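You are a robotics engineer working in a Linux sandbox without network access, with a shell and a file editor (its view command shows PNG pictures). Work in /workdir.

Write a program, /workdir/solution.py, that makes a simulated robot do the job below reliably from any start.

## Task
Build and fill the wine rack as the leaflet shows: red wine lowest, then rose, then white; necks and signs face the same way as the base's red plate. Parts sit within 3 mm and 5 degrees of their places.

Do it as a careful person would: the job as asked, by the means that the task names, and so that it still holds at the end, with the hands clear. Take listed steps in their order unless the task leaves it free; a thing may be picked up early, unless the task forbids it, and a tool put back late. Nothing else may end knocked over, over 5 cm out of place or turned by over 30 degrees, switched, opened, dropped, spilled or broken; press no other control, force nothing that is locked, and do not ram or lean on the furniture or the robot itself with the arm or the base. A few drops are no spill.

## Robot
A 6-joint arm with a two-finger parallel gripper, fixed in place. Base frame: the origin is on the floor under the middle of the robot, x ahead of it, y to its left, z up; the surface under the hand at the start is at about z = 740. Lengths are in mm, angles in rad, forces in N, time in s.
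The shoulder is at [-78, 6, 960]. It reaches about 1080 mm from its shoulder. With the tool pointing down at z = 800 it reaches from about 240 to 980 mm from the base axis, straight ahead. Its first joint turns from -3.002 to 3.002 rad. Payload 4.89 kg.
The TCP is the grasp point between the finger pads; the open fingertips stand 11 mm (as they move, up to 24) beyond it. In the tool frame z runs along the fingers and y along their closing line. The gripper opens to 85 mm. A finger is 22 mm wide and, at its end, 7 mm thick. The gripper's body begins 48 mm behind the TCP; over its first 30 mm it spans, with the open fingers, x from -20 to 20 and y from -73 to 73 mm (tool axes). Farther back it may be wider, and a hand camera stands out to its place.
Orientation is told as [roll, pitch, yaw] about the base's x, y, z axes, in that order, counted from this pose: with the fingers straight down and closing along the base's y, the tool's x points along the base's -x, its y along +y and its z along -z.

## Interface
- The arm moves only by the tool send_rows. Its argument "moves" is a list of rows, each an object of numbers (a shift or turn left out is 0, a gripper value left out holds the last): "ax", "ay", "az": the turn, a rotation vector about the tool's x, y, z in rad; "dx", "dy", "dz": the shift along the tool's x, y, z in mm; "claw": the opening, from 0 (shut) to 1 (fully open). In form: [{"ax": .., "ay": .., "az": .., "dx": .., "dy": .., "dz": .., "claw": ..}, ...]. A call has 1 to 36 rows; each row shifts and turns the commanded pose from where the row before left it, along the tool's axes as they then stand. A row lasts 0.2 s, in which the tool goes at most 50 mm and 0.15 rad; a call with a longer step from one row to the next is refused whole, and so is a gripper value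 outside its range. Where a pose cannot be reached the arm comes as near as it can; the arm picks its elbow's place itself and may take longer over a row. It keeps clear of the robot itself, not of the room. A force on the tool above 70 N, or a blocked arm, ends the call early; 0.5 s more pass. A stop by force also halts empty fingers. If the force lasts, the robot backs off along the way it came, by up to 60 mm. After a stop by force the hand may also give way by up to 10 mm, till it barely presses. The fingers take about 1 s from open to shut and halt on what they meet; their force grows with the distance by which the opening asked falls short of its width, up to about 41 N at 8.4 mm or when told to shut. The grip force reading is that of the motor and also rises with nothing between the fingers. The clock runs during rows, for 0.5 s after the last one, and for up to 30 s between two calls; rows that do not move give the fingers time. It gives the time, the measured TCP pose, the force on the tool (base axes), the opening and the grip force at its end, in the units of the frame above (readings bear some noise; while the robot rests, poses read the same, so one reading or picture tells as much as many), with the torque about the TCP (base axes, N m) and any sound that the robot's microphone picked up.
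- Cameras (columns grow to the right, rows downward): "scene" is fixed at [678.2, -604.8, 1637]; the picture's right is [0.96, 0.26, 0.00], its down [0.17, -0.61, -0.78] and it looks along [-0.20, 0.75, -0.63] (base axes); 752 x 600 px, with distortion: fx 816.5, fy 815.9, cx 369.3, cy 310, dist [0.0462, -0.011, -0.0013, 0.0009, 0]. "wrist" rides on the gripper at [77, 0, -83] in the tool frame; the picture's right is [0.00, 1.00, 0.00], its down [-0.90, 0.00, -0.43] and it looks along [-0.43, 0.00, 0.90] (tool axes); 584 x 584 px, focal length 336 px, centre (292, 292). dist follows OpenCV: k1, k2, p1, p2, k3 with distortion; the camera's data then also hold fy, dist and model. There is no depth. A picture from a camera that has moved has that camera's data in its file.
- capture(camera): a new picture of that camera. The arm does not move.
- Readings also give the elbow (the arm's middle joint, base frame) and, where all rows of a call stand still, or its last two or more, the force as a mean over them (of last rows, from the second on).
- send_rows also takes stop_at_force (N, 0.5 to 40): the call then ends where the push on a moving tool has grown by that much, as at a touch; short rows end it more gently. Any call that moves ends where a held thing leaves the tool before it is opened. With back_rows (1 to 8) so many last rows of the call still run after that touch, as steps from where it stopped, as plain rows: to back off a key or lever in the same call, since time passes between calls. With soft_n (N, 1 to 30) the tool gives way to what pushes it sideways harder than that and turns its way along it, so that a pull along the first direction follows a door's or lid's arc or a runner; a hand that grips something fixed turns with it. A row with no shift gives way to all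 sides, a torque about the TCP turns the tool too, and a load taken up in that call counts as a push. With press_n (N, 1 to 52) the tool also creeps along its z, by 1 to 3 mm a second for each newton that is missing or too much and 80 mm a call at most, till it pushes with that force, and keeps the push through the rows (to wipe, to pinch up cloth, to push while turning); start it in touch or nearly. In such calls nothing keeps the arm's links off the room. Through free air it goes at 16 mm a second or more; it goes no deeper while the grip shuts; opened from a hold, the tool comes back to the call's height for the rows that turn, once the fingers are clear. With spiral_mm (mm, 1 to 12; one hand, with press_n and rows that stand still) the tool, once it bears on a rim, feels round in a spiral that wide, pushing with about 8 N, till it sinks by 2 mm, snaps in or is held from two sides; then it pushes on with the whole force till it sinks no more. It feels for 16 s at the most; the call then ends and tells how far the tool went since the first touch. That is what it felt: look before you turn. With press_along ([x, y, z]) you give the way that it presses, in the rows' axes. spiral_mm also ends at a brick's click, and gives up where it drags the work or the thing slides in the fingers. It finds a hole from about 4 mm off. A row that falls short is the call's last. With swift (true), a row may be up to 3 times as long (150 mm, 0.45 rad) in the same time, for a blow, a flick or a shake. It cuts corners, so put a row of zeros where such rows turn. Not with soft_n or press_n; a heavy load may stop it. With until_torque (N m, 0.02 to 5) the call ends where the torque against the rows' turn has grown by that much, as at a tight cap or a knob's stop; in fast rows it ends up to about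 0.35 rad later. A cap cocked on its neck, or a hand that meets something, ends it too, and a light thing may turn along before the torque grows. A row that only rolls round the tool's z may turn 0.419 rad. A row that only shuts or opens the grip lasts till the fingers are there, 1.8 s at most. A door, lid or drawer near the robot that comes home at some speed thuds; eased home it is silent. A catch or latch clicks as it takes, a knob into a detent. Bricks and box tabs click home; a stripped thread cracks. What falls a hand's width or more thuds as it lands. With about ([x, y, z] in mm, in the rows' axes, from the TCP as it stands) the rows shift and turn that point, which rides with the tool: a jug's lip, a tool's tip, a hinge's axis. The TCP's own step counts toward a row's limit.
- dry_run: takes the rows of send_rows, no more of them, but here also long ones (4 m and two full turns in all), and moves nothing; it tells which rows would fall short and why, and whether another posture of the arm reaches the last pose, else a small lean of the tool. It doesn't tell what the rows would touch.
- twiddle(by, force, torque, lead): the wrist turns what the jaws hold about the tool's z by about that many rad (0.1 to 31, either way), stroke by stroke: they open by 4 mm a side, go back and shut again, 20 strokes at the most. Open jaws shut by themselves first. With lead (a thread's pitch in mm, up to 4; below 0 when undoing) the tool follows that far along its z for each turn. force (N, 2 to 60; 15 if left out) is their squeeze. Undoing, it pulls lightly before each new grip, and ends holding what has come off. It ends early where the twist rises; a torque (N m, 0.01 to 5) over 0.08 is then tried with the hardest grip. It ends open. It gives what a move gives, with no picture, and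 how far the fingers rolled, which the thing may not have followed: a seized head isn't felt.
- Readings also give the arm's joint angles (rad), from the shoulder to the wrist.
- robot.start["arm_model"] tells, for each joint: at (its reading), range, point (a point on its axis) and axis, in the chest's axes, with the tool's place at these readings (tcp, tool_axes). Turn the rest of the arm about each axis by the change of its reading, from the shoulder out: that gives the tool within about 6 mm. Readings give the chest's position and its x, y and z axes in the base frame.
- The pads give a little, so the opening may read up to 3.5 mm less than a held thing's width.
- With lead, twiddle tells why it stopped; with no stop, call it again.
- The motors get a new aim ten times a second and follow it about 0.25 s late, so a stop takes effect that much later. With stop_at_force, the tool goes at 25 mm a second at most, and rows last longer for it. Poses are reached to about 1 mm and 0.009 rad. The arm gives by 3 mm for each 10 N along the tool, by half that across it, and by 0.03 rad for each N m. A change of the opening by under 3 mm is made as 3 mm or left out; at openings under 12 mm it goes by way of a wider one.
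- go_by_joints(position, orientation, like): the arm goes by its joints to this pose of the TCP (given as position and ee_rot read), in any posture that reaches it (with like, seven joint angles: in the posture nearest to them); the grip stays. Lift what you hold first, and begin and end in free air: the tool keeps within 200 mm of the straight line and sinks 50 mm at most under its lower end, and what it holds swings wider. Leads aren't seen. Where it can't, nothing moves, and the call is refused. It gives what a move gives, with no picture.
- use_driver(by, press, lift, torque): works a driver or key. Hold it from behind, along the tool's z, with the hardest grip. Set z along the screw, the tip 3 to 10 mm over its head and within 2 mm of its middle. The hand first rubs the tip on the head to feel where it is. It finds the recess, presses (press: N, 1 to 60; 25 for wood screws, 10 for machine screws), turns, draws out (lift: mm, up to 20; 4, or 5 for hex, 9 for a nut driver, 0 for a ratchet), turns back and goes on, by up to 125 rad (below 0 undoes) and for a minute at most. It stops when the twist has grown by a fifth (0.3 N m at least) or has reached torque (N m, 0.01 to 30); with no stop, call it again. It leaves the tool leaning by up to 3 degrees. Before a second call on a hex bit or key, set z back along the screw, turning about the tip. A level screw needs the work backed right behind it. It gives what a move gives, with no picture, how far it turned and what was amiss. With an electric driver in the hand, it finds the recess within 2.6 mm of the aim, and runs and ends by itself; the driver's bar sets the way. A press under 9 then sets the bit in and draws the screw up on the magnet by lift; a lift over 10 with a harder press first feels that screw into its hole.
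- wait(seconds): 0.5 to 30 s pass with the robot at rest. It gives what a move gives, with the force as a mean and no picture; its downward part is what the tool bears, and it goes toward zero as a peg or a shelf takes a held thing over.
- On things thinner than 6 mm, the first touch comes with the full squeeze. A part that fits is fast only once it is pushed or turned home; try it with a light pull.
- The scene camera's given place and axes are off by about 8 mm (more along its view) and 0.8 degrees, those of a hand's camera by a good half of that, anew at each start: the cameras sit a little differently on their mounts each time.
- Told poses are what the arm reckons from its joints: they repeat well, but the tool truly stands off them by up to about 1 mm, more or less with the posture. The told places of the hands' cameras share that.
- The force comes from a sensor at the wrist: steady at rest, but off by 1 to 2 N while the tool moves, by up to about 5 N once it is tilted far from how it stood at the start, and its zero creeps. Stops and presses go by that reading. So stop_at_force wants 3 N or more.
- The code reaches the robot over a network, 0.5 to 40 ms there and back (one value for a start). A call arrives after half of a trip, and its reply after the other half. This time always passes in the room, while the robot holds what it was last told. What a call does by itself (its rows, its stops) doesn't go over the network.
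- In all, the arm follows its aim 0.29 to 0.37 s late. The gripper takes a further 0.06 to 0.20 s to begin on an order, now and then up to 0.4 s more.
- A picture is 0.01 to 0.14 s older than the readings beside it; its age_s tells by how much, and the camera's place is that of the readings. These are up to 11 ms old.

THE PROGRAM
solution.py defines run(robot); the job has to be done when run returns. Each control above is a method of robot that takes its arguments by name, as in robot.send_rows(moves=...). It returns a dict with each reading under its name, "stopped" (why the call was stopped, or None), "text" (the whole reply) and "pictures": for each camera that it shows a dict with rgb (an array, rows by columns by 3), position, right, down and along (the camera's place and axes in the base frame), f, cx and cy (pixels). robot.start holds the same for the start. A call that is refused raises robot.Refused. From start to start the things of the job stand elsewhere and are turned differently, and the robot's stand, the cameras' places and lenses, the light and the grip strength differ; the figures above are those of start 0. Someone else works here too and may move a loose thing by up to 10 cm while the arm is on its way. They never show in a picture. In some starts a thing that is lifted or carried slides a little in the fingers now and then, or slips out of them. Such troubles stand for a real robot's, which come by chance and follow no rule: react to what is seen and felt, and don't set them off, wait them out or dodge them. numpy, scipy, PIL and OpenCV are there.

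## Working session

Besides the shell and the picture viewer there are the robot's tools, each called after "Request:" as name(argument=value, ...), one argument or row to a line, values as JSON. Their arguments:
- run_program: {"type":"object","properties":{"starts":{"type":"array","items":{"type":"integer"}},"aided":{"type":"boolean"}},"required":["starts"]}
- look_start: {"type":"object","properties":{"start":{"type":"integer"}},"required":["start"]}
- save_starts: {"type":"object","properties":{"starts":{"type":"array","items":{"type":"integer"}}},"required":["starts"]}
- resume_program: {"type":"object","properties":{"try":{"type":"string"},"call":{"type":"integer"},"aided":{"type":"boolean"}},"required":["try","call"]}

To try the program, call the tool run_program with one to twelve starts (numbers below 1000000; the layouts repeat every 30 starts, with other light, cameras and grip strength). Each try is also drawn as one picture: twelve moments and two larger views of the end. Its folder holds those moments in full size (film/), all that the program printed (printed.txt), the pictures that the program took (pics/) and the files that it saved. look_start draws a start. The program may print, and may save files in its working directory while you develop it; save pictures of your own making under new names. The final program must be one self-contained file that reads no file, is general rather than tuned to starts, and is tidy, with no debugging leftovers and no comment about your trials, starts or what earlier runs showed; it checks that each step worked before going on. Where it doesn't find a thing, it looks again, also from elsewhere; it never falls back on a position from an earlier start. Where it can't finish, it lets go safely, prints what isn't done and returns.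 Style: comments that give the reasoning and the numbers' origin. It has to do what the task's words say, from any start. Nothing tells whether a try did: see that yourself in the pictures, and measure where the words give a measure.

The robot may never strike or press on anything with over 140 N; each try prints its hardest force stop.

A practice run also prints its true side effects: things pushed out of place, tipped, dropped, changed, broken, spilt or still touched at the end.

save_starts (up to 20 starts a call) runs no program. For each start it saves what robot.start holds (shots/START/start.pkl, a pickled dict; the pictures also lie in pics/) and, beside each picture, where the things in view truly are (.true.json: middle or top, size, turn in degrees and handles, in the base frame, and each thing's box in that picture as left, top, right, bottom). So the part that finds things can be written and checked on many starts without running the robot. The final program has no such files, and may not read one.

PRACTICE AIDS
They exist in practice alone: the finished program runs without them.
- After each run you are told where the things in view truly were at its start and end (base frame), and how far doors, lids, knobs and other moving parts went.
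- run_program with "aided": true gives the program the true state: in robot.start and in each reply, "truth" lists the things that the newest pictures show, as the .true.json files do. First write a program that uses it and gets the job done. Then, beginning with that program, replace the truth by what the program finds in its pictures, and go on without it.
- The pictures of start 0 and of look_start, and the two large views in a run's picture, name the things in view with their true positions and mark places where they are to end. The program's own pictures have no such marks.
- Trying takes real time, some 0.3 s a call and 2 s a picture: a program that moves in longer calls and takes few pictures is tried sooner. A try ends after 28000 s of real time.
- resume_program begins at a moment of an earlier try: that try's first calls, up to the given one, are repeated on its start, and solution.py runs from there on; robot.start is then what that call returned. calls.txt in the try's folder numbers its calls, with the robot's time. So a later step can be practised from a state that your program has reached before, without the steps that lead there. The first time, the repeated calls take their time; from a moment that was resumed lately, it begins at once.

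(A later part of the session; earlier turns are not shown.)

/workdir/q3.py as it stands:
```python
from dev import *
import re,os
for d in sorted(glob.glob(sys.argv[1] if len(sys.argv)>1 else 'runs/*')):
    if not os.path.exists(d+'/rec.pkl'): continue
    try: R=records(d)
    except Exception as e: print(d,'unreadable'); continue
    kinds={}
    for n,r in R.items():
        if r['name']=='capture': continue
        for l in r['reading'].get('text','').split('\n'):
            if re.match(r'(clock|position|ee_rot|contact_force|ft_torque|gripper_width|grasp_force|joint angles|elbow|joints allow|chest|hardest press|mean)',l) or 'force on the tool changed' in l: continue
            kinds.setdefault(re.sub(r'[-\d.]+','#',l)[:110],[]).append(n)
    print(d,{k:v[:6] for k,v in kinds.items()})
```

View /workdir/v/a.png

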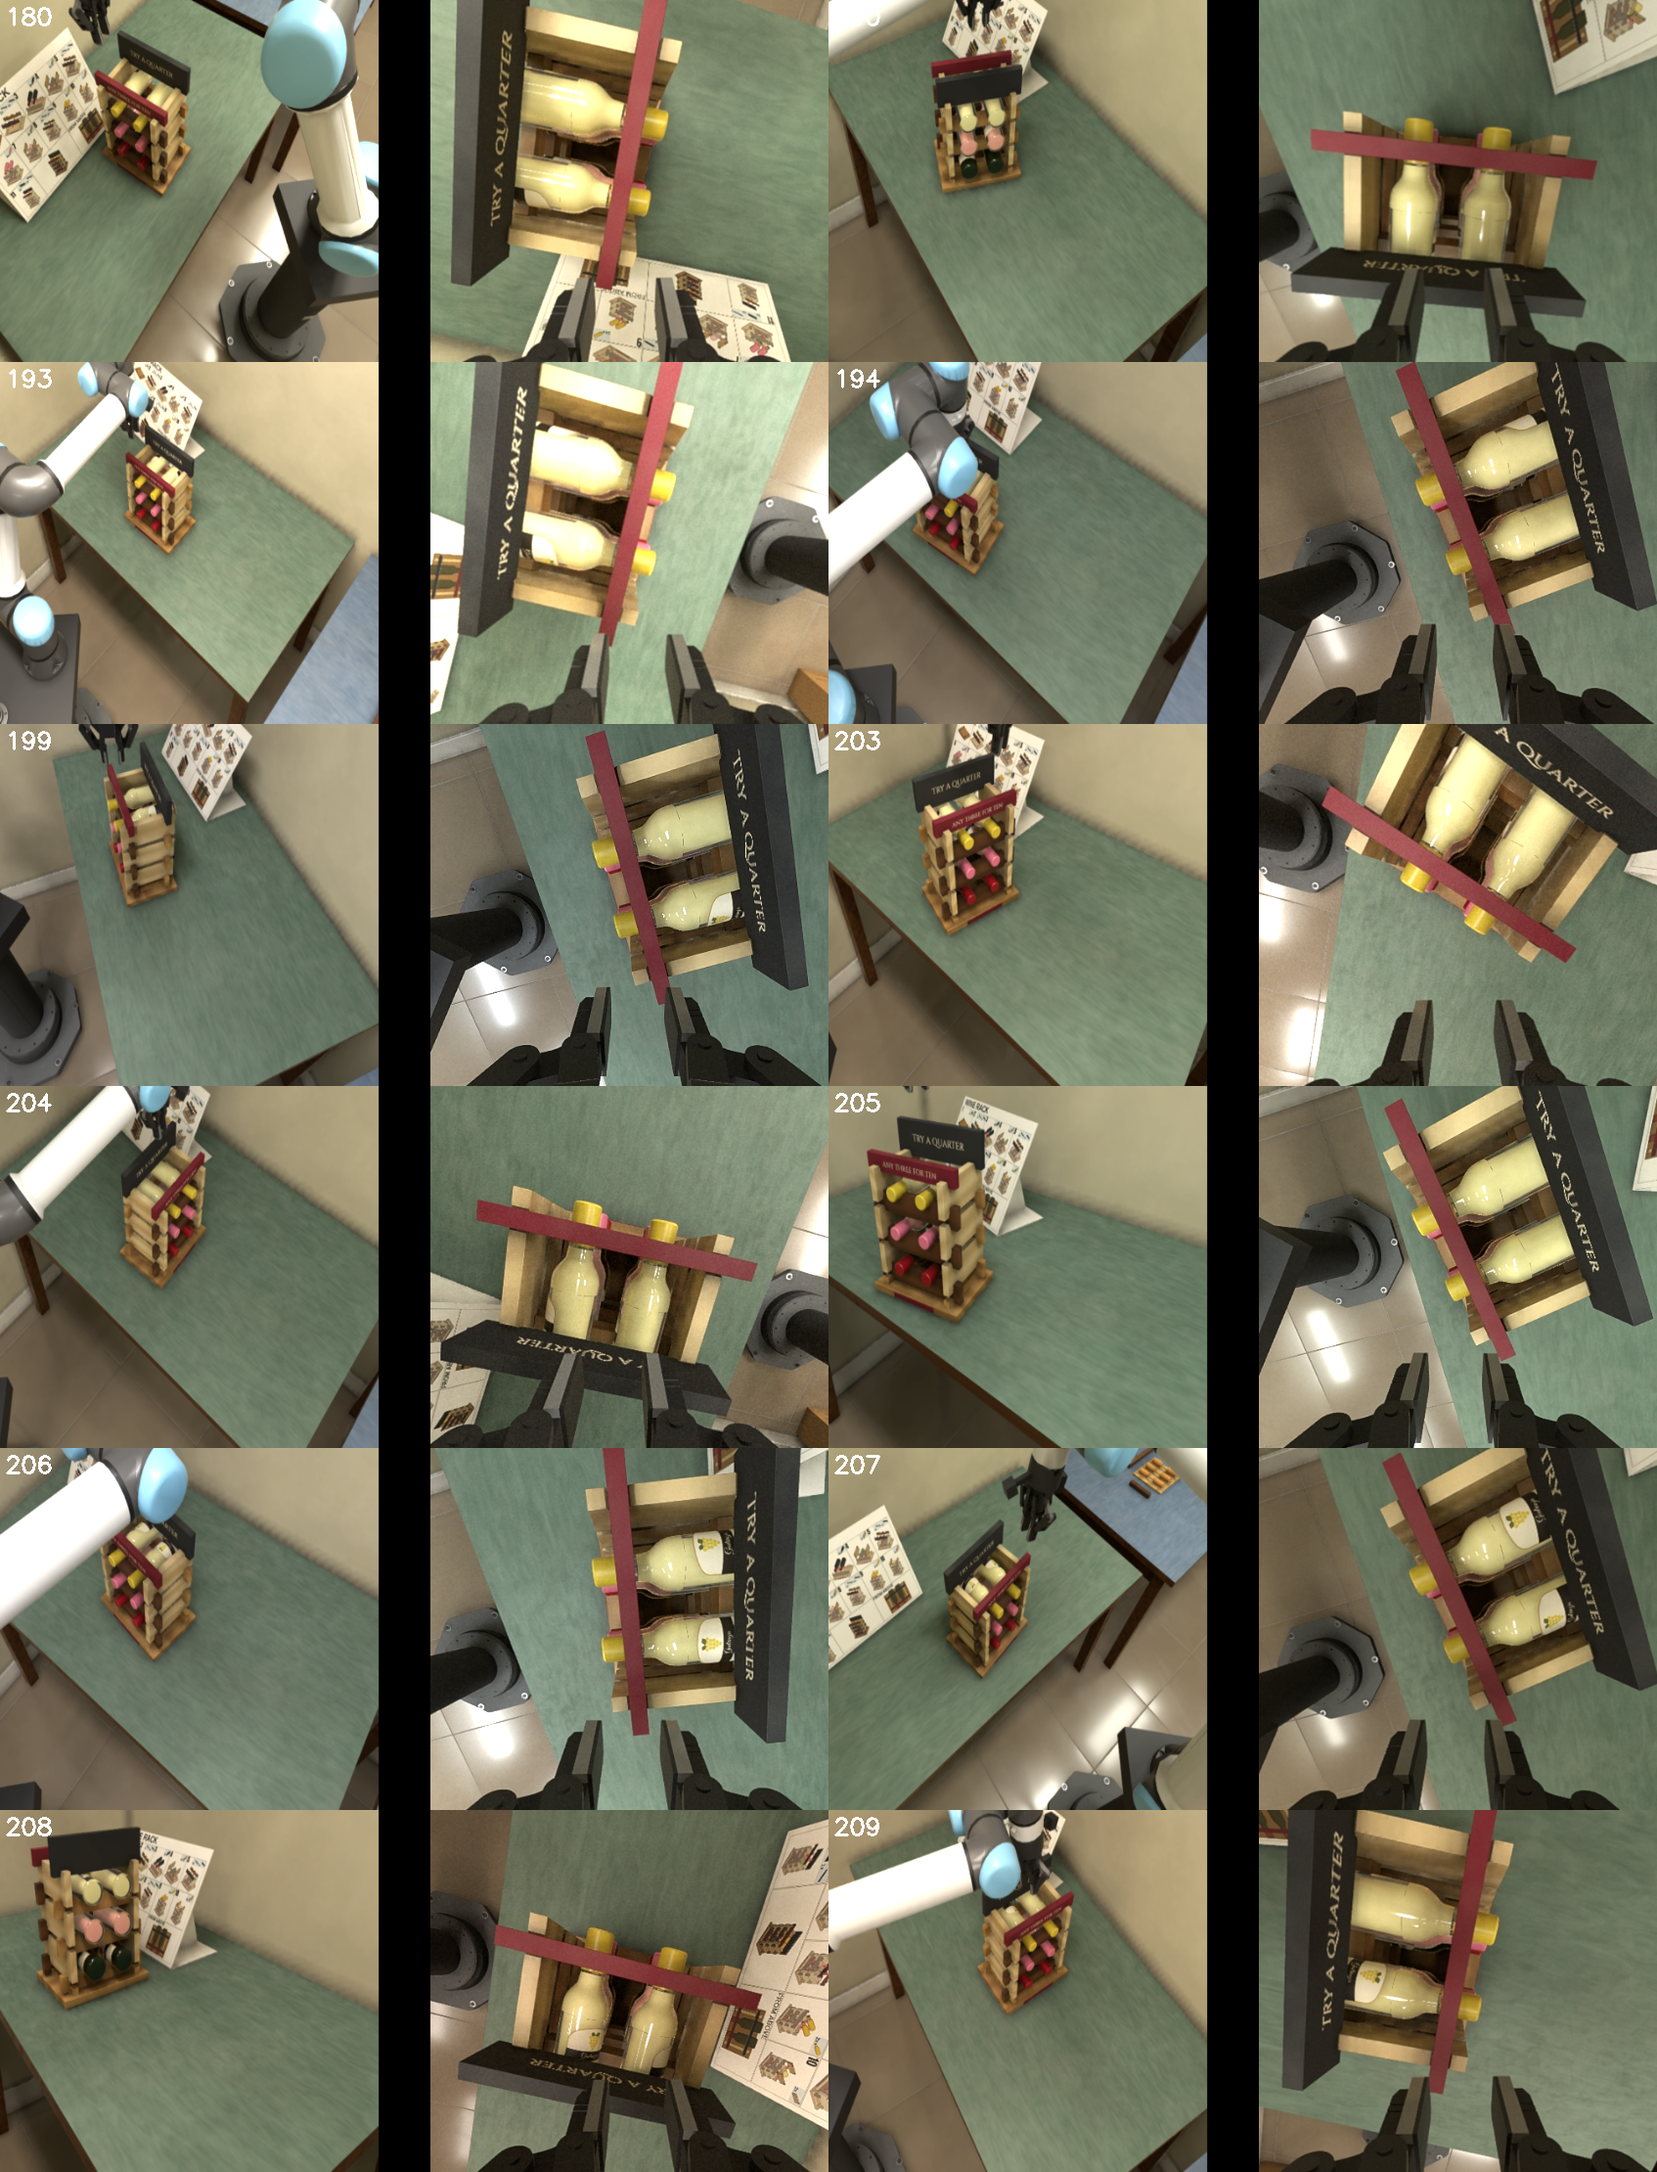

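Request:
run_program(
  starts=[211,212,213,214,215,216,217,218,219,221,222,226],
)

```text
start 211: the program ran to its end; ended at 1117 s after 530 calls; force stops 0; side effects: none; picture: runs/025_start211/film.png
truly, at the start (base frame, mm): rack base middle [312.0, 459.0, 758.0], turned -146.0 degrees; dark neck rail middle [151.0, 532.0, 762.0], turned 44.0 degrees; oak bottle rail middle [-56.0, 577.0, 758.0], turned -42.0 degrees; red wine quarter bottle middle [476.0, 566.0, 834.0], turned -130.0 degrees; red wine quarter bottle middle [699.0, 273.0, 834.0], turned -53.0 degrees; pale side board middle [363.0, 287.0, 773.0], turned 50.0 degrees; pale side board middle [401.0, 249.0, 773.0], turned 52.0 degrees; dark neck rail middle [107.0, 694.0, 762.0], turned -45.0 degrees; oak bottle rail middle [15.0, 649.0, 758.0], turned -76.0 degrees; rose wine quarter bottle middle [600.0, 564.0, 834.0], turned -145.0 degrees; rose wine quarter bottle middle [467.0, 379.0, 834.0], turned 40.0 degrees; pale side board middle [429.0, 214.0, 773.0], turned 45.0 degrees; pale side board middle [465.0, 188.0, 773.0], turned 52.0 degrees; dark neck rail middle [135.0, 738.0, 762.0], turned -43.0 degrees; oak bottle rail middle [195.0, 532.0, 758.0], turned 45.0 degrees; white wine quarter bottle middle [544.0, 50.0, 834.0], turned 79.0 degrees
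truly, at the end (base frame, mm): rack base middle [312.0, 459.0, 758.0], turned -145.0 degrees; dark neck rail middle [281.0, 504.0, 942.0], turned 35.0 degrees; oak bottle rail middle [343.0, 414.0, 782.0], turned -146.0 degrees; red wine quarter bottle middle [283.0, 430.0, 812.0], turned -145.0 degrees; red wine quarter bottle middle [350.0, 475.0, 812.0], turned 35.0 degrees; pale side board middle [388.0, 511.0, 821.0], turned -55.0 degrees; pale side board middle [236.0, 407.0, 821.0], turned 124.0 degrees; dark neck rail middle [281.0, 504.0, 786.0], turned -145.0 degrees; oak bottle rail middle [343.0, 414.0, 860.0], turned -145.0 degrees; rose wine quarter bottle middle [284.0, 429.0, 890.0], turned -146.0 degrees; rose wine quarter bottle middle [350.0, 474.0, 890.0], turned 35.0 degrees; pale side board middle [388.0, 511.0, 899.0], turned -55.0 degrees; pale side board middle [237.0, 406.0, 899.0], turned -55.0 degrees; dark neck rail middle [281.0, 504.0, 864.0], turned -145.0 degrees; oak bottle rail middle [343.0, 414.0, 938.0], turned -145.0 degrees; white wine quarter bottle middle [283.0, 430.0, 968.0], turned -147.0 degrees
Setback: the arm was stopped: stopped in row 7: the held thing left the tool; the commanded pose is now the measured one.
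The oak rail has slipped out.
Setback: there is no way to the white wine.
Setback: the arm was stopped: stopped in row 16: the held thing left the tool; the commanded pose is now the measured one.
The side board has slipped out.
Setback: the arm was stopped: stopped in row 10: the held thing left the tool; the commanded pose is now the measured one.
The side board has slipped out.
Setback: the arm was stopped: stopped in row 7: the held thing left the tool; the commanded pose is now the measured one.
The black sign has slipped out.
The rack is built and filled.
real s 962 cpu 93

start 212: the program ran to its end; ended at 953 s after 438 calls; force stops 0; side effects: none; picture: runs/025_start212/film.png
truly, at the start (base frame, mm): rack base middle [467.0, 451.0, 758.0], turned -39.0 degrees; dark neck rail middle [213.0, 606.0, 762.0], turned -46.0 degrees; oak bottle rail middle [148.0, 449.0, 758.0], turned -50.0 degrees; red wine quarter bottle middle [373.0, 226.0, 834.0], turned -133.0 degrees; red wine quarter bottle middle [650.0, 523.0, 834.0], turned 62.0 degrees; pale side board middle [512.0, 212.0, 773.0], turned 42.0 degrees; pale side board middle [560.0, 180.0, 773.0], turned 47.0 degrees; dark neck rail middle [248.0, 627.0, 762.0], turned -43.0 degrees; oak bottle rail middle [138.0, 550.0, 758.0], turned -43.0 degrees; rose wine quarter bottle middle [837.0, 61.0, 834.0], turned -78.0 degrees; rose wine quarter bottle middle [716.0, 452.0, 834.0], turned -127.0 degrees; pale side board middle [564.0, 117.0, 773.0], turned 45.0 degrees; pale side board middle [613.0, 103.0, 773.0], turned 44.0 degrees; dark neck rail middle [267.0, 674.0, 762.0], turned -50.0 degrees; oak bottle rail middle [197.0, 574.0, 758.0], turned -46.0 degrees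; white wine quarter bottle middle [686.0, 285.0, 834.0], turned 6.0 degrees
truly, at the end (base frame, mm): rack base middle [467.0, 451.0, 758.0], turned -39.0 degrees; dark neck rail middle [432.0, 409.0, 942.0], turned 141.0 degrees; oak bottle rail middle [502.0, 494.0, 860.0], turned 141.0 degrees; red wine quarter bottle middle [504.0, 432.0, 812.0], turned -39.0 degrees; red wine quarter bottle middle [441.0, 482.0, 812.0], turned -39.0 degrees; pale side board middle [396.0, 509.0, 821.0], turned 51.0 degrees; pale side board middle [539.0, 393.0, 821.0], turned -129.0 degrees; dark neck rail middle [433.0, 408.0, 864.0], turned 141.0 degrees; oak bottle rail middle [502.0, 494.0, 782.0], turned 141.0 degrees; rose wine quarter bottle middle [441.0, 482.0, 890.0], turned 141.0 degrees; rose wine quarter bottle middle [504.0, 432.0, 890.0], turned -39.0 degrees; pale side board middle [396.0, 509.0, 899.0], turned 51.0 degrees; pale side board middle [539.0, 394.0, 977.0], turned -129.0 degrees; dark neck rail middle [433.0, 408.0, 786.0], turned 141.0 degrees; oak bottle rail middle [502.0, 494.0, 938.0], turned 141.0 degrees; white wine quarter bottle middle [442.0, 483.0, 968.0], turned 141.0 degrees
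SHORT [ 0.76  0.32  1.65  1.97  1.57 -0.13] [] [7.02 0.01]
Setback: the arm fell short of its aim.
The rack is built and filled.
real s 860 cpu 70

start 213: the program ran to its end; ended at 968 s after 474 calls; force stops 0; side effects: none; picture: runs/025_start213/film.png
truly, at the start (base frame, mm): rack base middle [536.0, 536.0, 758.0], turned 50.0 degrees; dark neck rail middle [248.0, 691.0, 762.0], turned -48.0 degrees; oak bottle rail middle [170.0, 579.0, 758.0], turned -42.0 degrees; red wine quarter bottle middle [430.0, 303.0, 834.0], turned -126.0 degrees; red wine quarter bottle middle [813.0, 282.0, 834.0], turned -34.0 degrees; pale side board middle [625.0, 388.0, 773.0], turned 58.0 degrees; pale side board middle [644.0, 275.0, 773.0], turned 39.0 degrees; dark neck rail middle [300.0, 713.0, 762.0], turned -45.0 degrees; oak bottle rail middle [244.0, 577.0, 758.0], turned -41.0 degrees; rose wine quarter bottle middle [924.0, 465.0, 834.0], turned -117.0 degrees; rose wine quarter bottle middle [725.0, 652.0, 834.0], turned 133.0 degrees; pale side board middle [674.0, 240.0, 773.0], turned 42.0 degrees; pale side board middle [669.0, 165.0, 773.0], turned 48.0 degrees; dark neck rail middle [362.0, 717.0, 762.0], turned -43.0 degrees; oak bottle rail middle [254.0, 629.0, 758.0], turned -45.0 degrees; white wine quarter bottle middle [816.0, 10.0, 834.0], turned 108.0 degrees
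truly, at the end (base frame, mm): rack base middle [536.0, 536.0, 758.0], turned 50.0 degrees; dark neck rail middle [579.0, 501.0, 942.0], turned -130.0 degrees; oak bottle rail middle [494.0, 571.0, 782.0], turned -130.0 degrees; red wine quarter bottle middle [556.0, 572.0, 812.0], turned 50.0 degrees; red wine quarter bottle middle [505.0, 510.0, 812.0], turned -130.0 degrees; pale side board middle [478.0, 466.0, 821.0], turned 140.0 degrees; pale side board middle [596.0, 606.0, 821.0], turned -40.0 degrees; dark neck rail middle [579.0, 501.0, 864.0], turned -130.0 degrees; oak bottle rail middle [494.0, 572.0, 860.0], turned -130.0 degrees; rose wine quarter bottle middle [556.0, 572.0, 890.0], turned -130.0 degrees; rose wine quarter bottle middle [504.0, 511.0, 890.0], turned 50.0 degrees; pale side board middle [596.0, 606.0, 899.0], turned -40.0 degrees; pale side board middle [596.0, 606.0, 977.0], turned -41.0 degrees; dark neck rail middle [579.0, 501.0, 786.0], turned -130.0 degrees; oak bottle rail middle [495.0, 572.0, 938.0], turned -130.0 degrees; white wine quarter bottle middle [556.0, 572.0, 968.0], turned 50.0 degrees
The red wine does not sit well.
Setback: there is no way to the rose wine.
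The white wine does not sit well.
SHORT [0.71 0.74 0.87 1.5  1.6  1.42] [] [5.16 0.  ]
Setback: the arm fell short of its aim.
The white wine does not sit well.
The rack is built and filled.
real s 905 cpu 79

start 214: the program ran to its end; ended at 1282 s after 551 calls; force stops 0; side effects: none; picture: runs/025_start214/film.png
truly, at the start (base frame, mm): rack base middle [415.0, 598.0, 758.0], turned -37.0 degrees; dark neck rail middle [159.0, 859.0, 762.0], turned -46.0 degrees; oak bottle rail middle [100.0, 728.0, 758.0], turned -44.0 degrees; red wine quarter bottle middle [739.0, 434.0, 834.0], turned -69.0 degrees; red wine quarter bottle middle [842.0, 301.0, 834.0], turned -61.0 degrees; pale side board middle [490.0, 421.0, 773.0], turned 55.0 degrees; pale side board middle [544.0, 394.0, 773.0], turned 50.0 degrees; dark neck rail middle [255.0, 834.0, 762.0], turned -49.0 degrees; oak bottle rail middle [145.0, 740.0, 758.0], turned -49.0 degrees; rose wine quarter bottle middle [388.0, 414.0, 834.0], turned -46.0 degrees; rose wine quarter bottle middle [644.0, 558.0, 834.0], turned -169.0 degrees; pale side board middle [572.0, 354.0, 773.0], turned 50.0 degrees; pale side board middle [605.0, 327.0, 773.0], turned 42.0 degrees; dark neck rail middle [416.0, 890.0, 762.0], turned -41.0 degrees; oak bottle rail middle [176.0, 785.0, 758.0], turned -44.0 degrees; white wine quarter bottle middle [743.0, 635.0, 834.0], turned 119.0 degrees
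truly, at the end (base frame, mm): rack base middle [415.0, 598.0, 758.0], turned -37.0 degrees; dark neck rail middle [382.0, 554.0, 864.0], turned 143.0 degrees; oak bottle rail middle [448.0, 642.0, 782.0], turned 143.0 degrees; red wine quarter bottle middle [452.0, 580.0, 812.0], turned -36.0 degrees; red wine quarter bottle middle [387.0, 628.0, 812.0], turned 143.0 degrees; pale side board middle [342.0, 654.0, 899.0], turned 53.0 degrees; pale side board middle [488.0, 542.0, 899.0], turned 52.0 degrees; dark neck rail middle [381.0, 554.0, 786.0], turned 143.0 degrees; oak bottle rail middle [448.0, 642.0, 860.0], turned 143.0 degrees; rose wine quarter bottle middle [388.0, 628.0, 890.0], turned 143.0 degrees; rose wine quarter bottle middle [452.0, 580.0, 890.0], turned -37.0 degrees; pale side board middle [488.0, 542.0, 977.0], turned 53.0 degrees; pale side board middle [342.0, 654.0, 977.0], turned -127.0 degrees; dark neck rail middle [382.0, 554.0, 942.0], turned 143.0 degrees; oak bottle rail middle [448.0, 642.0, 938.0], turned 142.0 degrees; white wine quarter bottle middle [387.0, 628.0, 968.0], turned -37.0 degrees
The rack is built and filled.
real s 1123 cpu 150

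start 215: the program ran to its end; ended at 452 s after 197 calls; force stops 0; side effects: none; picture: runs/025_start215/film.png
truly, at the start (base frame, mm): rack base middle [374.0, 399.0, 758.0], turned -126.0 degrees; dark neck rail middle [133.0, 648.0, 762.0], turned -34.0 degrees; oak bottle rail middle [90.0, 483.0, 758.0], turned -46.0 degrees; red wine quarter bottle middle [788.0, 106.0, 834.0], turned 165.0 degrees; red wine quarter bottle middle [651.0, 0.0, 834.0], turned 78.0 degrees; pale side board middle [483.0, 312.0, 773.0], turned 45.0 degrees; pale side board middle [506.0, 223.0, 773.0], turned 37.0 degrees; dark neck rail middle [230.0, 642.0, 762.0], turned -48.0 degrees; oak bottle rail middle [143.0, 555.0, 758.0], turned -47.0 degrees; rose wine quarter bottle middle [703.0, 506.0, 834.0], turned 171.0 degrees; rose wine quarter bottle middle [535.0, 561.0, 834.0], turned 97.0 degrees; pale side board middle [525.0, 156.0, 773.0], turned 42.0 degrees; pale side board middle [580.0, 142.0, 773.0], turned 46.0 degrees; dark neck rail middle [243.0, 700.0, 762.0], turned -47.0 degrees; oak bottle rail middle [123.0, 521.0, 758.0], turned -46.0 degrees; white wine quarter bottle middle [607.0, 323.0, 834.0], turned -61.0 degrees
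truly, at the end (base frame, mm): rack base middle [374.0, 399.0, 758.0], turned -126.0 degrees; dark neck rail middle [133.0, 648.0, 762.0], turned -34.0 degrees; oak bottle rail middle [418.0, 367.0, 782.0], turned -126.0 degrees; red wine quarter bottle middle [356.0, 362.0, 812.0], turned -126.0 degrees; red wine quarter bottle middle [405.0, 426.0, 812.0], turned -126.0 degrees; pale side board middle [483.0, 312.0, 773.0], turned 45.0 degrees; pale side board middle [319.0, 325.0, 821.0], turned 144.0 degrees; dark neck rail middle [329.0, 432.0, 786.0], turned -126.0 degrees; oak bottle rail middle [177.0, 492.0, 758.0], turned -46.0 degrees; rose wine quarter bottle middle [535.0, 561.0, 834.0], turned 97.0 degrees; pale side board middle [428.0, 474.0, 821.0], turned -36.0 degrees; pale side board middle [580.0, 142.0, 773.0], turned 46.0 degrees; dark neck rail middle [243.0, 700.0, 762.0], turned -47.0 degrees; oak bottle rail middle [143.0, 498.0, 758.0], turned -46.0 degrees; white wine quarter bottle middle [607.0, 323.0, 834.0], turned -61.0 degrees; white wine quarter bottle middle [577.0, 468.0, 834.0], turned 20.0 degrees
Setback: the arm was stopped: stopped in row 5: the held thing left the tool; the commanded pose is now the measured one.
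The oak rail has slipped out.
Stopped, as no oak rail can be brought to its place. Not done: oak rail, dark rail, rose wine, rose wine, side board, side board, oak rail, dark rail, white wine, white wine, side board, side board, black sign, red sign.
real s 481 cpu 87

start 216: the program ran to its end; ended at 906 s after 436 calls; force stops 0; side effects: none; picture: runs/025_start216/film.png
truly, at the start (base frame, mm): rack base middle [598.0, 474.0, 758.0], turned 72.0 degrees; dark neck rail middle [347.0, 654.0, 762.0], turned -45.0 degrees; oak bottle rail middle [229.0, 574.0, 758.0], turned -45.0 degrees; red wine quarter bottle middle [840.0, 392.0, 834.0], turned 132.0 degrees; red wine quarter bottle middle [782.0, 592.0, 834.0], turned 85.0 degrees; pale side board middle [640.0, 282.0, 773.0], turned 47.0 degrees; pale side board middle [691.0, 267.0, 773.0], turned 46.0 degrees; dark neck rail middle [363.0, 704.0, 762.0], turned -38.0 degrees; oak bottle rail middle [282.0, 619.0, 758.0], turned -46.0 degrees; rose wine quarter bottle middle [851.0, 23.0, 834.0], turned 116.0 degrees; rose wine quarter bottle middle [1028.0, 495.0, 834.0], turned -152.0 degrees; pale side board middle [742.0, 251.0, 773.0], turned 46.0 degrees; pale side board middle [770.0, 213.0, 773.0], turned 36.0 degrees; dark neck rail middle [425.0, 723.0, 762.0], turned -50.0 degrees; oak bottle rail middle [325.0, 629.0, 758.0], turned -45.0 degrees; white wine quarter bottle middle [902.0, 212.0, 834.0], turned -8.0 degrees
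truly, at the end (base frame, mm): rack base middle [598.0, 474.0, 758.0], turned 72.0 degrees; dark neck rail middle [651.0, 458.0, 942.0], turned -108.0 degrees; oak bottle rail middle [546.0, 491.0, 782.0], turned -108.0 degrees; red wine quarter bottle middle [579.0, 438.0, 812.0], turned 72.0 degrees; red wine quarter bottle middle [603.0, 514.0, 812.0], turned 72.0 degrees; pale side board middle [570.0, 386.0, 821.0], turned -18.0 degrees; pale side board middle [627.0, 561.0, 821.0], turned -18.0 degrees; dark neck rail middle [650.0, 457.0, 864.0], turned -108.0 degrees; oak bottle rail middle [546.0, 491.0, 860.0], turned -108.0 degrees; rose wine quarter bottle middle [603.0, 515.0, 890.0], turned 72.0 degrees; rose wine quarter bottle middle [578.0, 439.0, 890.0], turned 72.0 degrees; pale side board middle [570.0, 387.0, 899.0], turned 162.0 degrees; pale side board middle [627.0, 562.0, 977.0], turned -18.0 degrees; dark neck rail middle [651.0, 457.0, 786.0], turned -108.0 degrees; oak bottle rail middle [546.0, 492.0, 938.0], turned -108.0 degrees; white wine quarter bottle middle [603.0, 516.0, 968.0], turned -108.0 degrees
The white wine does not sit well.
The rack is built and filled.
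real s 819 cpu 69

start 217: the program ran to its end; ended at 1186 s after 516 calls; force stops 0; side effects: none; picture: runs/025_start217/film.png
truly, at the start (base frame, mm): rack base middle [412.0, 558.0, 758.0], turned -46.0 degrees; dark neck rail middle [217.0, 734.0, 762.0], turned -45.0 degrees; oak bottle rail middle [115.0, 627.0, 758.0], turned -37.0 degrees; red wine quarter bottle middle [354.0, 405.0, 834.0], turned 0.0 degrees; red wine quarter bottle middle [645.0, 148.0, 834.0], turned -54.0 degrees; pale side board middle [474.0, 389.0, 773.0], turned 37.0 degrees; pale side board middle [521.0, 363.0, 773.0], turned 40.0 degrees; dark neck rail middle [213.0, 800.0, 762.0], turned -45.0 degrees; oak bottle rail middle [97.0, 731.0, 758.0], turned -45.0 degrees; rose wine quarter bottle middle [738.0, 636.0, 834.0], turned 96.0 degrees; rose wine quarter bottle middle [487.0, 696.0, 834.0], turned -144.0 degrees; pale side board middle [563.0, 335.0, 773.0], turned 42.0 degrees; pale side board middle [578.0, 293.0, 773.0], turned 45.0 degrees; dark neck rail middle [271.0, 816.0, 762.0], turned -43.0 degrees; oak bottle rail middle [135.0, 754.0, 758.0], turned 136.0 degrees; white wine quarter bottle middle [782.0, 316.0, 834.0], turned -28.0 degrees
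truly, at the end (base frame, mm): rack base middle [412.0, 558.0, 758.0], turned -46.0 degrees; dark neck rail middle [372.0, 520.0, 942.0], turned 134.0 degrees; oak bottle rail middle [451.0, 596.0, 782.0], turned 134.0 degrees; red wine quarter bottle middle [389.0, 592.0, 812.0], turned 134.0 degrees; red wine quarter bottle middle [445.0, 535.0, 812.0], turned 134.0 degrees; pale side board middle [476.0, 492.0, 821.0], turned 45.0 degrees; pale side board middle [347.0, 624.0, 821.0], turned 45.0 degrees; dark neck rail middle [372.0, 519.0, 864.0], turned 134.0 degrees; oak bottle rail middle [451.0, 597.0, 860.0], turned 135.0 degrees; rose wine quarter bottle middle [390.0, 593.0, 890.0], turned -47.0 degrees; rose wine quarter bottle middle [445.0, 535.0, 890.0], turned 134.0 degrees; pale side board middle [476.0, 492.0, 977.0], turned 44.0 degrees; pale side board middle [347.0, 623.0, 977.0], turned 44.0 degrees; dark neck rail middle [372.0, 519.0, 786.0], turned 134.0 degrees; oak bottle rail middle [451.0, 596.0, 938.0], turned -46.0 degrees; white wine quarter bottle middle [390.0, 593.0, 968.0], turned 134.0 degrees
The rack is built and filled.
real s 1138 cpu 205

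start 218: the program ran to its end; ended at 935 s after 459 calls; force stops 0; side effects: none; picture: runs/025_start218/film.png
truly, at the start (base frame, mm): rack base middle [345.0, 371.0, 758.0], turned 38.0 degrees; dark neck rail middle [74.0, 660.0, 762.0], turned -42.0 degrees; oak bottle rail middle [-2.0, 543.0, 758.0], turned -43.0 degrees; red wine quarter bottle middle [571.0, 476.0, 834.0], turned 171.0 degrees; red wine quarter bottle middle [639.0, -13.0, 834.0], turned -152.0 degrees; pale side board middle [458.0, 286.0, 773.0], turned 43.0 degrees; pale side board middle [432.0, 211.0, 773.0], turned 45.0 degrees; dark neck rail middle [142.0, 658.0, 762.0], turned -45.0 degrees; oak bottle rail middle [28.0, 564.0, 758.0], turned -45.0 degrees; rose wine quarter bottle middle [772.0, 482.0, 834.0], turned 82.0 degrees; pale side board middle [444.0, 164.0, 773.0], turned 39.0 degrees; pale side board middle [521.0, 165.0, 773.0], turned 42.0 degrees; dark neck rail middle [168.0, 700.0, 762.0], turned 137.0 degrees; oak bottle rail middle [127.0, 535.0, 758.0], turned 138.0 degrees; white wine quarter bottle middle [717.0, 165.0, 834.0], turned 118.0 degrees; white wine quarter bottle middle [643.0, 319.0, 834.0], turned -4.0 degrees
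truly, at the end (base frame, mm): rack base middle [345.0, 371.0, 758.0], turned 38.0 degrees; dark neck rail middle [380.0, 328.0, 864.0], turned -142.0 degrees; oak bottle rail middle [312.0, 415.0, 860.0], turned -142.0 degrees; red wine quarter bottle middle [372.0, 403.0, 812.0], turned 38.0 degrees; red wine quarter bottle middle [309.0, 353.0, 812.0], turned -144.0 degrees; pale side board middle [273.0, 315.0, 977.0], turned -52.0 degrees; pale side board middle [419.0, 428.0, 899.0], turned -52.0 degrees; dark neck rail middle [380.0, 328.0, 942.0], turned -142.0 degrees; oak bottle rail middle [312.0, 414.0, 938.0], turned -142.0 degrees; rose wine quarter bottle middle [309.0, 353.0, 890.0], turned -142.0 degrees; rose wine quarter bottle middle [373.0, 402.0, 890.0], turned 38.0 degrees; pale side board middle [273.0, 315.0, 821.0], turned -52.0 degrees; pale side board middle [273.0, 315.0, 899.0], turned 128.0 degrees; dark neck rail middle [379.0, 328.0, 786.0], turned 38.0 degrees; oak bottle rail middle [312.0, 415.0, 782.0], turned 38.0 degrees; white wine quarter bottle middle [372.0, 402.0, 968.0], turned 38.0 degrees
The red wine does not sit well.
The rose wine does not sit well.
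SHORT [0.64 0.21 1.78 1.99 1.6  1.56] [] [6.4  0.01]
Setback: the arm fell short of its aim.
The rack is built and filled.
real s 843 cpu 75

start 219: the program ran to its end; ended at 1239 s after 585 calls; force stops 0; side effects: none; picture: runs/025_start219/film.png
truly, at the start (base frame, mm): rack base middle [406.0, 373.0, 758.0], turned -57.0 degrees; dark neck rail middle [198.0, 612.0, 762.0], turned -50.0 degrees; oak bottle rail middle [103.0, 500.0, 758.0], turned 127.0 degrees; red wine quarter bottle middle [486.0, 521.0, 834.0], turned -153.0 degrees; red wine quarter bottle middle [708.0, 395.0, 834.0], turned 162.0 degrees; pale side board middle [517.0, 212.0, 773.0], turned 48.0 degrees; pale side board middle [559.0, 195.0, 773.0], turned 45.0 degrees; dark neck rail middle [248.0, 623.0, 762.0], turned -45.0 degrees; oak bottle rail middle [129.0, 543.0, 758.0], turned -45.0 degrees; rose wine quarter bottle middle [640.0, 312.0, 834.0], turned 59.0 degrees; rose wine quarter bottle middle [660.0, 493.0, 834.0], turned 153.0 degrees; pale side board middle [598.0, 172.0, 773.0], turned 52.0 degrees; pale side board middle [603.0, 111.0, 773.0], turned 45.0 degrees; dark neck rail middle [263.0, 668.0, 762.0], turned -47.0 degrees; oak bottle rail middle [161.0, 585.0, 758.0], turned -44.0 degrees; white wine quarter bottle middle [772.0, 322.0, 834.0], turned 5.0 degrees
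truly, at the end (base frame, mm): rack base middle [406.0, 373.0, 758.0], turned -57.0 degrees; dark neck rail middle [360.0, 343.0, 786.0], turned 123.0 degrees; oak bottle rail middle [452.0, 403.0, 782.0], turned -57.0 degrees; red wine quarter bottle middle [391.0, 411.0, 812.0], turned 123.0 degrees; red wine quarter bottle middle [435.0, 344.0, 812.0], turned 125.0 degrees; pale side board middle [457.0, 296.0, 977.0], turned 33.0 degrees; pale side board middle [355.0, 449.0, 977.0], turned 34.0 degrees; dark neck rail middle [360.0, 342.0, 942.0], turned 123.0 degrees; oak bottle rail middle [452.0, 403.0, 860.0], turned 123.0 degrees; rose wine quarter bottle middle [435.0, 345.0, 890.0], turned 123.0 degrees; rose wine quarter bottle middle [391.0, 411.0, 890.0], turned -57.0 degrees; pale side board middle [355.0, 450.0, 899.0], turned 33.0 degrees; pale side board middle [456.0, 296.0, 899.0], turned 33.0 degrees; dark neck rail middle [360.0, 343.0, 864.0], turned 123.0 degrees; oak bottle rail middle [452.0, 403.0, 938.0], turned 123.0 degrees; white wine quarter bottle middle [391.0, 411.0, 968.0], turned 124.0 degrees
SHORT [ 0.37  0.16  2.08  2.25  1.57 -0.21] [] [7.4 0. ]
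Setback: the arm fell short of its aim.
Setback: the arm was stopped: stopped in row 7: the held thing left the tool; the commanded pose is now the measured one.
The dark rail has slipped out.
Setback: the dark rail does not go home.
The rack is built and filled.
real s 1117 cpu 101

start 221: the program ran to its end; ended at 1327 s after 613 calls; force stops 0; side effects: none; picture: runs/025_start221/film.png
truly, at the start (base frame, mm): rack base middle [426.0, 478.0, 758.0], turned -39.0 degrees; dark neck rail middle [158.0, 662.0, 762.0], turned -44.0 degrees; oak bottle rail middle [78.0, 524.0, 758.0], turned -46.0 degrees; red wine quarter bottle middle [753.0, 352.0, 834.0], turned -127.0 degrees; red wine quarter bottle middle [730.0, 207.0, 834.0], turned -95.0 degrees; pale side board middle [500.0, 293.0, 773.0], turned 38.0 degrees; pale side board middle [505.0, 216.0, 773.0], turned 49.0 degrees; dark neck rail middle [213.0, 658.0, 762.0], turned -45.0 degrees; oak bottle rail middle [69.0, 588.0, 758.0], turned 137.0 degrees; rose wine quarter bottle middle [651.0, 305.0, 834.0], turned -51.0 degrees; rose wine quarter bottle middle [619.0, 404.0, 834.0], turned -179.0 degrees; pale side board middle [516.0, 166.0, 773.0], turned 45.0 degrees; pale side board middle [566.0, 151.0, 773.0], turned 49.0 degrees; dark neck rail middle [205.0, 722.0, 762.0], turned -44.0 degrees; oak bottle rail middle [134.0, 585.0, 758.0], turned -45.0 degrees; white wine quarter bottle middle [692.0, 481.0, 834.0], turned -39.0 degrees
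truly, at the end (base frame, mm): rack base middle [426.0, 478.0, 758.0], turned -39.0 degrees; dark neck rail middle [392.0, 435.0, 864.0], turned 141.0 degrees; oak bottle rail middle [462.0, 521.0, 860.0], turned 141.0 degrees; red wine quarter bottle middle [463.0, 459.0, 812.0], turned -39.0 degrees; red wine quarter bottle middle [401.0, 509.0, 812.0], turned 141.0 degrees; pale side board middle [499.0, 421.0, 821.0], turned -129.0 degrees; pale side board middle [356.0, 536.0, 977.0], turned -129.0 degrees; dark neck rail middle [393.0, 435.0, 942.0], turned 141.0 degrees; oak bottle rail middle [462.0, 521.0, 938.0], turned -39.0 degrees; rose wine quarter bottle middle [401.0, 509.0, 890.0], turned 141.0 degrees; rose wine quarter bottle middle [463.0, 459.0, 890.0], turned -39.0 degrees; pale side board middle [499.0, 421.0, 977.0], turned -129.0 degrees; pale side board middle [355.0, 536.0, 821.0], turned 51.0 degrees; dark neck rail middle [392.0, 435.0, 786.0], turned 141.0 degrees; oak bottle rail middle [461.0, 521.0, 782.0], turned 141.0 degrees; white wine quarter bottle middle [401.0, 510.0, 968.0], turned 141.0 degrees
The red wine does not sit well.
SHORT [ 0.54  0.4   1.75  2.14  1.57 -0.35] [] [7.22 0.  ]
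Setback: the arm fell short of its aim.
SHORT [ 0.54  0.4   1.76  2.16  1.57 -0.35] [] [7. 0.]
Setback: the arm fell short of its aim.
The red wine does not sit well.
The rose wine does not sit well.
The white wine does not sit well.
Setback: the arm was stopped: stopped in row 6: the held thing left the tool; the commanded pose is now the measured one.
The side board has slipped out.
The rack is built and filled.
real s 1144 cpu 108

start 222: the program ran to its end; ended at 1159 s after 553 calls; force stops 0; side effects: none; picture: runs/025_start222/film.png
truly, at the start (base frame, mm): rack base middle [538.0, 545.0, 758.0], turned -51.0 degrees; dark neck rail middle [304.0, 730.0, 762.0], turned -47.0 degrees; oak bottle rail middle [193.0, 647.0, 758.0], turned -45.0 degrees; red wine quarter bottle middle [889.0, 351.0, 834.0], turned 177.0 degrees; red wine quarter bottle middle [790.0, 336.0, 834.0], turned 134.0 degrees; pale side board middle [579.0, 342.0, 773.0], turned 50.0 degrees; pale side board middle [605.0, 307.0, 773.0], turned 46.0 degrees; dark neck rail middle [231.0, 541.0, 762.0], turned -46.0 degrees; oak bottle rail middle [221.0, 667.0, 758.0], turned -45.0 degrees; rose wine quarter bottle middle [754.0, 428.0, 834.0], turned -78.0 degrees; rose wine quarter bottle middle [689.0, 677.0, 834.0], turned -17.0 degrees; pale side board middle [639.0, 287.0, 773.0], turned 40.0 degrees; pale side board middle [673.0, 266.0, 773.0], turned 45.0 degrees; dark neck rail middle [379.0, 827.0, 762.0], turned -28.0 degrees; oak bottle rail middle [269.0, 686.0, 758.0], turned 127.0 degrees; white wine quarter bottle middle [862.0, 111.0, 834.0], turned -31.0 degrees
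truly, at the end (base frame, mm): rack base middle [538.0, 545.0, 758.0], turned -51.0 degrees; dark neck rail middle [496.0, 510.0, 786.0], turned -51.0 degrees; oak bottle rail middle [582.0, 580.0, 860.0], turned 129.0 degrees; red wine quarter bottle middle [570.0, 519.0, 812.0], turned -51.0 degrees; red wine quarter bottle middle [520.0, 581.0, 812.0], turned -51.0 degrees; pale side board middle [482.0, 616.0, 899.0], turned 39.0 degrees; pale side board middle [598.0, 473.0, 977.0], turned 39.0 degrees; dark neck rail middle [498.0, 510.0, 942.0], turned 129.0 degrees; oak bottle rail middle [583.0, 579.0, 938.0], turned 129.0 degrees; rose wine quarter bottle middle [520.0, 580.0, 890.0], turned -51.0 degrees; rose wine quarter bottle middle [570.0, 518.0, 890.0], turned 129.0 degrees; pale side board middle [598.0, 473.0, 899.0], turned 39.0 degrees; pale side board middle [482.0, 616.0, 977.0], turned 39.0 degrees; dark neck rail middle [497.0, 510.0, 864.0], turned 129.0 degrees; oak bottle rail middle [581.0, 579.0, 782.0], turned -51.0 degrees; white wine quarter bottle middle [572.0, 519.0, 968.0], turned 129.0 degrees
The rose wine does not sit well.
Setback: the side board is not where it was.
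Setback: the arm was stopped: stopped in row 8: the held thing left the tool; the commanded pose is now the measured one.
The side board has slipped out.
Setback: the arm was stopped: stopped in row 7: the held thing left the tool; the commanded pose is now the measured one.
The side board has slipped out.
SHORT [0.79 0.6  1.02 1.63 1.57 0.1 ] [] [8.03 0.  ]
Setback: the arm fell short of its aim.
The rack is built and filled.
real s 1039 cpu 94

start 226: the program ran to its end; ended at 1073 s after 460 calls; force stops 0; side effects: none; picture: runs/025_start226/film.png
truly, at the start (base frame, mm): rack base middle [345.0, 586.0, 758.0], turned -135.0 degrees; dark neck rail middle [145.0, 743.0, 762.0], turned -44.0 degrees; oak bottle rail middle [116.0, 584.0, 758.0], turned -43.0 degrees; red wine quarter bottle middle [607.0, 578.0, 834.0], turned -78.0 degrees; red wine quarter bottle middle [703.0, 320.0, 834.0], turned 179.0 degrees; pale side board middle [442.0, 363.0, 773.0], turned 47.0 degrees; pale side board middle [502.0, 342.0, 773.0], turned 48.0 degrees; dark neck rail middle [189.0, 767.0, 762.0], turned -43.0 degrees; oak bottle rail middle [76.0, 675.0, 758.0], turned -44.0 degrees; rose wine quarter bottle middle [417.0, 442.0, 834.0], turned -150.0 degrees; rose wine quarter bottle middle [293.0, 390.0, 834.0], turned -128.0 degrees; pale side board middle [531.0, 304.0, 773.0], turned 44.0 degrees; pale side board middle [519.0, 242.0, 773.0], turned 44.0 degrees; dark neck rail middle [209.0, 805.0, 762.0], turned -44.0 degrees; oak bottle rail middle [96.0, 722.0, 758.0], turned -45.0 degrees; white wine quarter bottle middle [748.0, 155.0, 834.0], turned -170.0 degrees
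truly, at the end (base frame, mm): rack base middle [345.0, 586.0, 758.0], turned -135.0 degrees; dark neck rail middle [306.0, 625.0, 786.0], turned -135.0 degrees; oak bottle rail middle [383.0, 548.0, 938.0], turned -135.0 degrees; red wine quarter bottle middle [379.0, 609.0, 812.0], turned -135.0 degrees; red wine quarter bottle middle [322.0, 553.0, 812.0], turned -135.0 degrees; pale side board middle [409.0, 652.0, 899.0], turned -45.0 degrees; pale side board middle [410.0, 652.0, 821.0], turned 135.0 degrees; dark neck rail middle [306.0, 626.0, 942.0], turned -135.0 degrees; oak bottle rail middle [383.0, 548.0, 860.0], turned -135.0 degrees; rose wine quarter bottle middle [322.0, 553.0, 890.0], turned -135.0 degrees; rose wine quarter bottle middle [379.0, 609.0, 890.0], turned -135.0 degrees; pale side board middle [410.0, 652.0, 977.0], turned 135.0 degrees; pale side board middle [279.0, 522.0, 977.0], turned 135.0 degrees; dark neck rail middle [306.0, 626.0, 864.0], turned -135.0 degrees; oak bottle rail middle [383.0, 547.0, 782.0], turned -135.0 degrees; white wine quarter bottle middle [378.0, 610.0, 968.0], turned -135.0 degrees
SHORT [0.96 0.17 1.61 1.77 1.62 1.75] [] [5.13 0.01]
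Setback: the arm fell short of its aim.
The rack is built and filled.
real s 1024 cpu 135
```

```bash
cd /workdir && python q3.py 'runs/025*' | sed 's/stopped in row #: the held thing left the tool; the commanded pose is now the measured one/left/' | cut -c1-200; for s in 212 221 222; do grep -B7 -A2 -m1 SHORT runs/025_start$s/log.txt | cut -c1-130; done
```

```text
runs/025_start211 {'left': [285, 419, 440, 479], 'heard: thud': [419, 440, 479]}
runs/025_start212 {}
runs/025_start213 {}
runs/025_start214 {}
runs/025_start215 {'left': [160]}
runs/025_start216 {}
runs/025_start217 {}
runs/025_start218 {}
runs/025_start219 {'left': [237]}
runs/025_start221 {'left': [504]}
runs/025_start222 {'heard: thud': [431], 'left': [431, 451]}
runs/025_start226 {}
  # 263
   in hand [0.98] 0.98 [ 0.17 -0.05  0.02] [0.    0.004 0.001]
   locate base 12 0.73 587.0 [0.314 0.001]
   off [ 0.47 -0.07  0.3 ] 0.0032
  # 265 stopped: stopped in row 16: the force on the tool changed by as much as was asked; the commanded pose now lies on the row'
   down [-0.37  0.17  3.  ] [ 0.1 -0.5  0.5]
   pushed [ 0.13  0.47 -0.5 ] [-1.1  0.9 15. ]
SHORT [ 0.76  0.32  1.65  1.97  1.57 -0.13] [] [7.02 0.01]
Setback: the arm fell short of its aim.
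   at 11 [396. 508. 971.] 27.4
  # 172
   in hand [0.97] 0.97 [ 0.3   0.12 -0.16] [-0.     0.006 -0.   ]
   locate base 6 0.85 511.0 [0.455 0.004]
   off [ 0.94 -0.28 -0.77] 0.0102
  # 174 stopped: stopped in row 15: the force on the tool changed by as much as was asked; the commanded pose now lies on the row'
   down [-0.14 -0.42  2.87] [ 0.3  0.3 -0.1]
   pushed [ 0.16  0.08 -0.43] [-3.2 -2.9 16.5]
SHORT [ 0.54  0.4   1.75  2.14  1.57 -0.35] [] [7.22 0.  ]
Setback: the arm fell short of its aim.
   at 5 [498. 421. 894.] 27.2
  # 475
   in hand [0.98] 0.98 [ 0.04  0.01 -0.01] [0.    0.001 0.   ]
   locate base 17 0.74 534.0 [0.247 0.002]
   off [ 0.   -0.19 -0.15] 0.006
  # 477 stopped: stopped in row 15: the force on the tool changed by as much as was asked; the commanded pose now lies on the row'
   down [-0.4  -0.21  3.75] [0.2 0.2 1.5]
   pushed [ 0.4   0.09 -0.15] [-2.6  0.9 15.1]
SHORT [0.79 0.6  1.02 1.63 1.57 0.1 ] [] [8.03 0.  ]
Setback: the arm fell short of its aim.
   at 16 [ 482.  616. 1048.] 27.3
```

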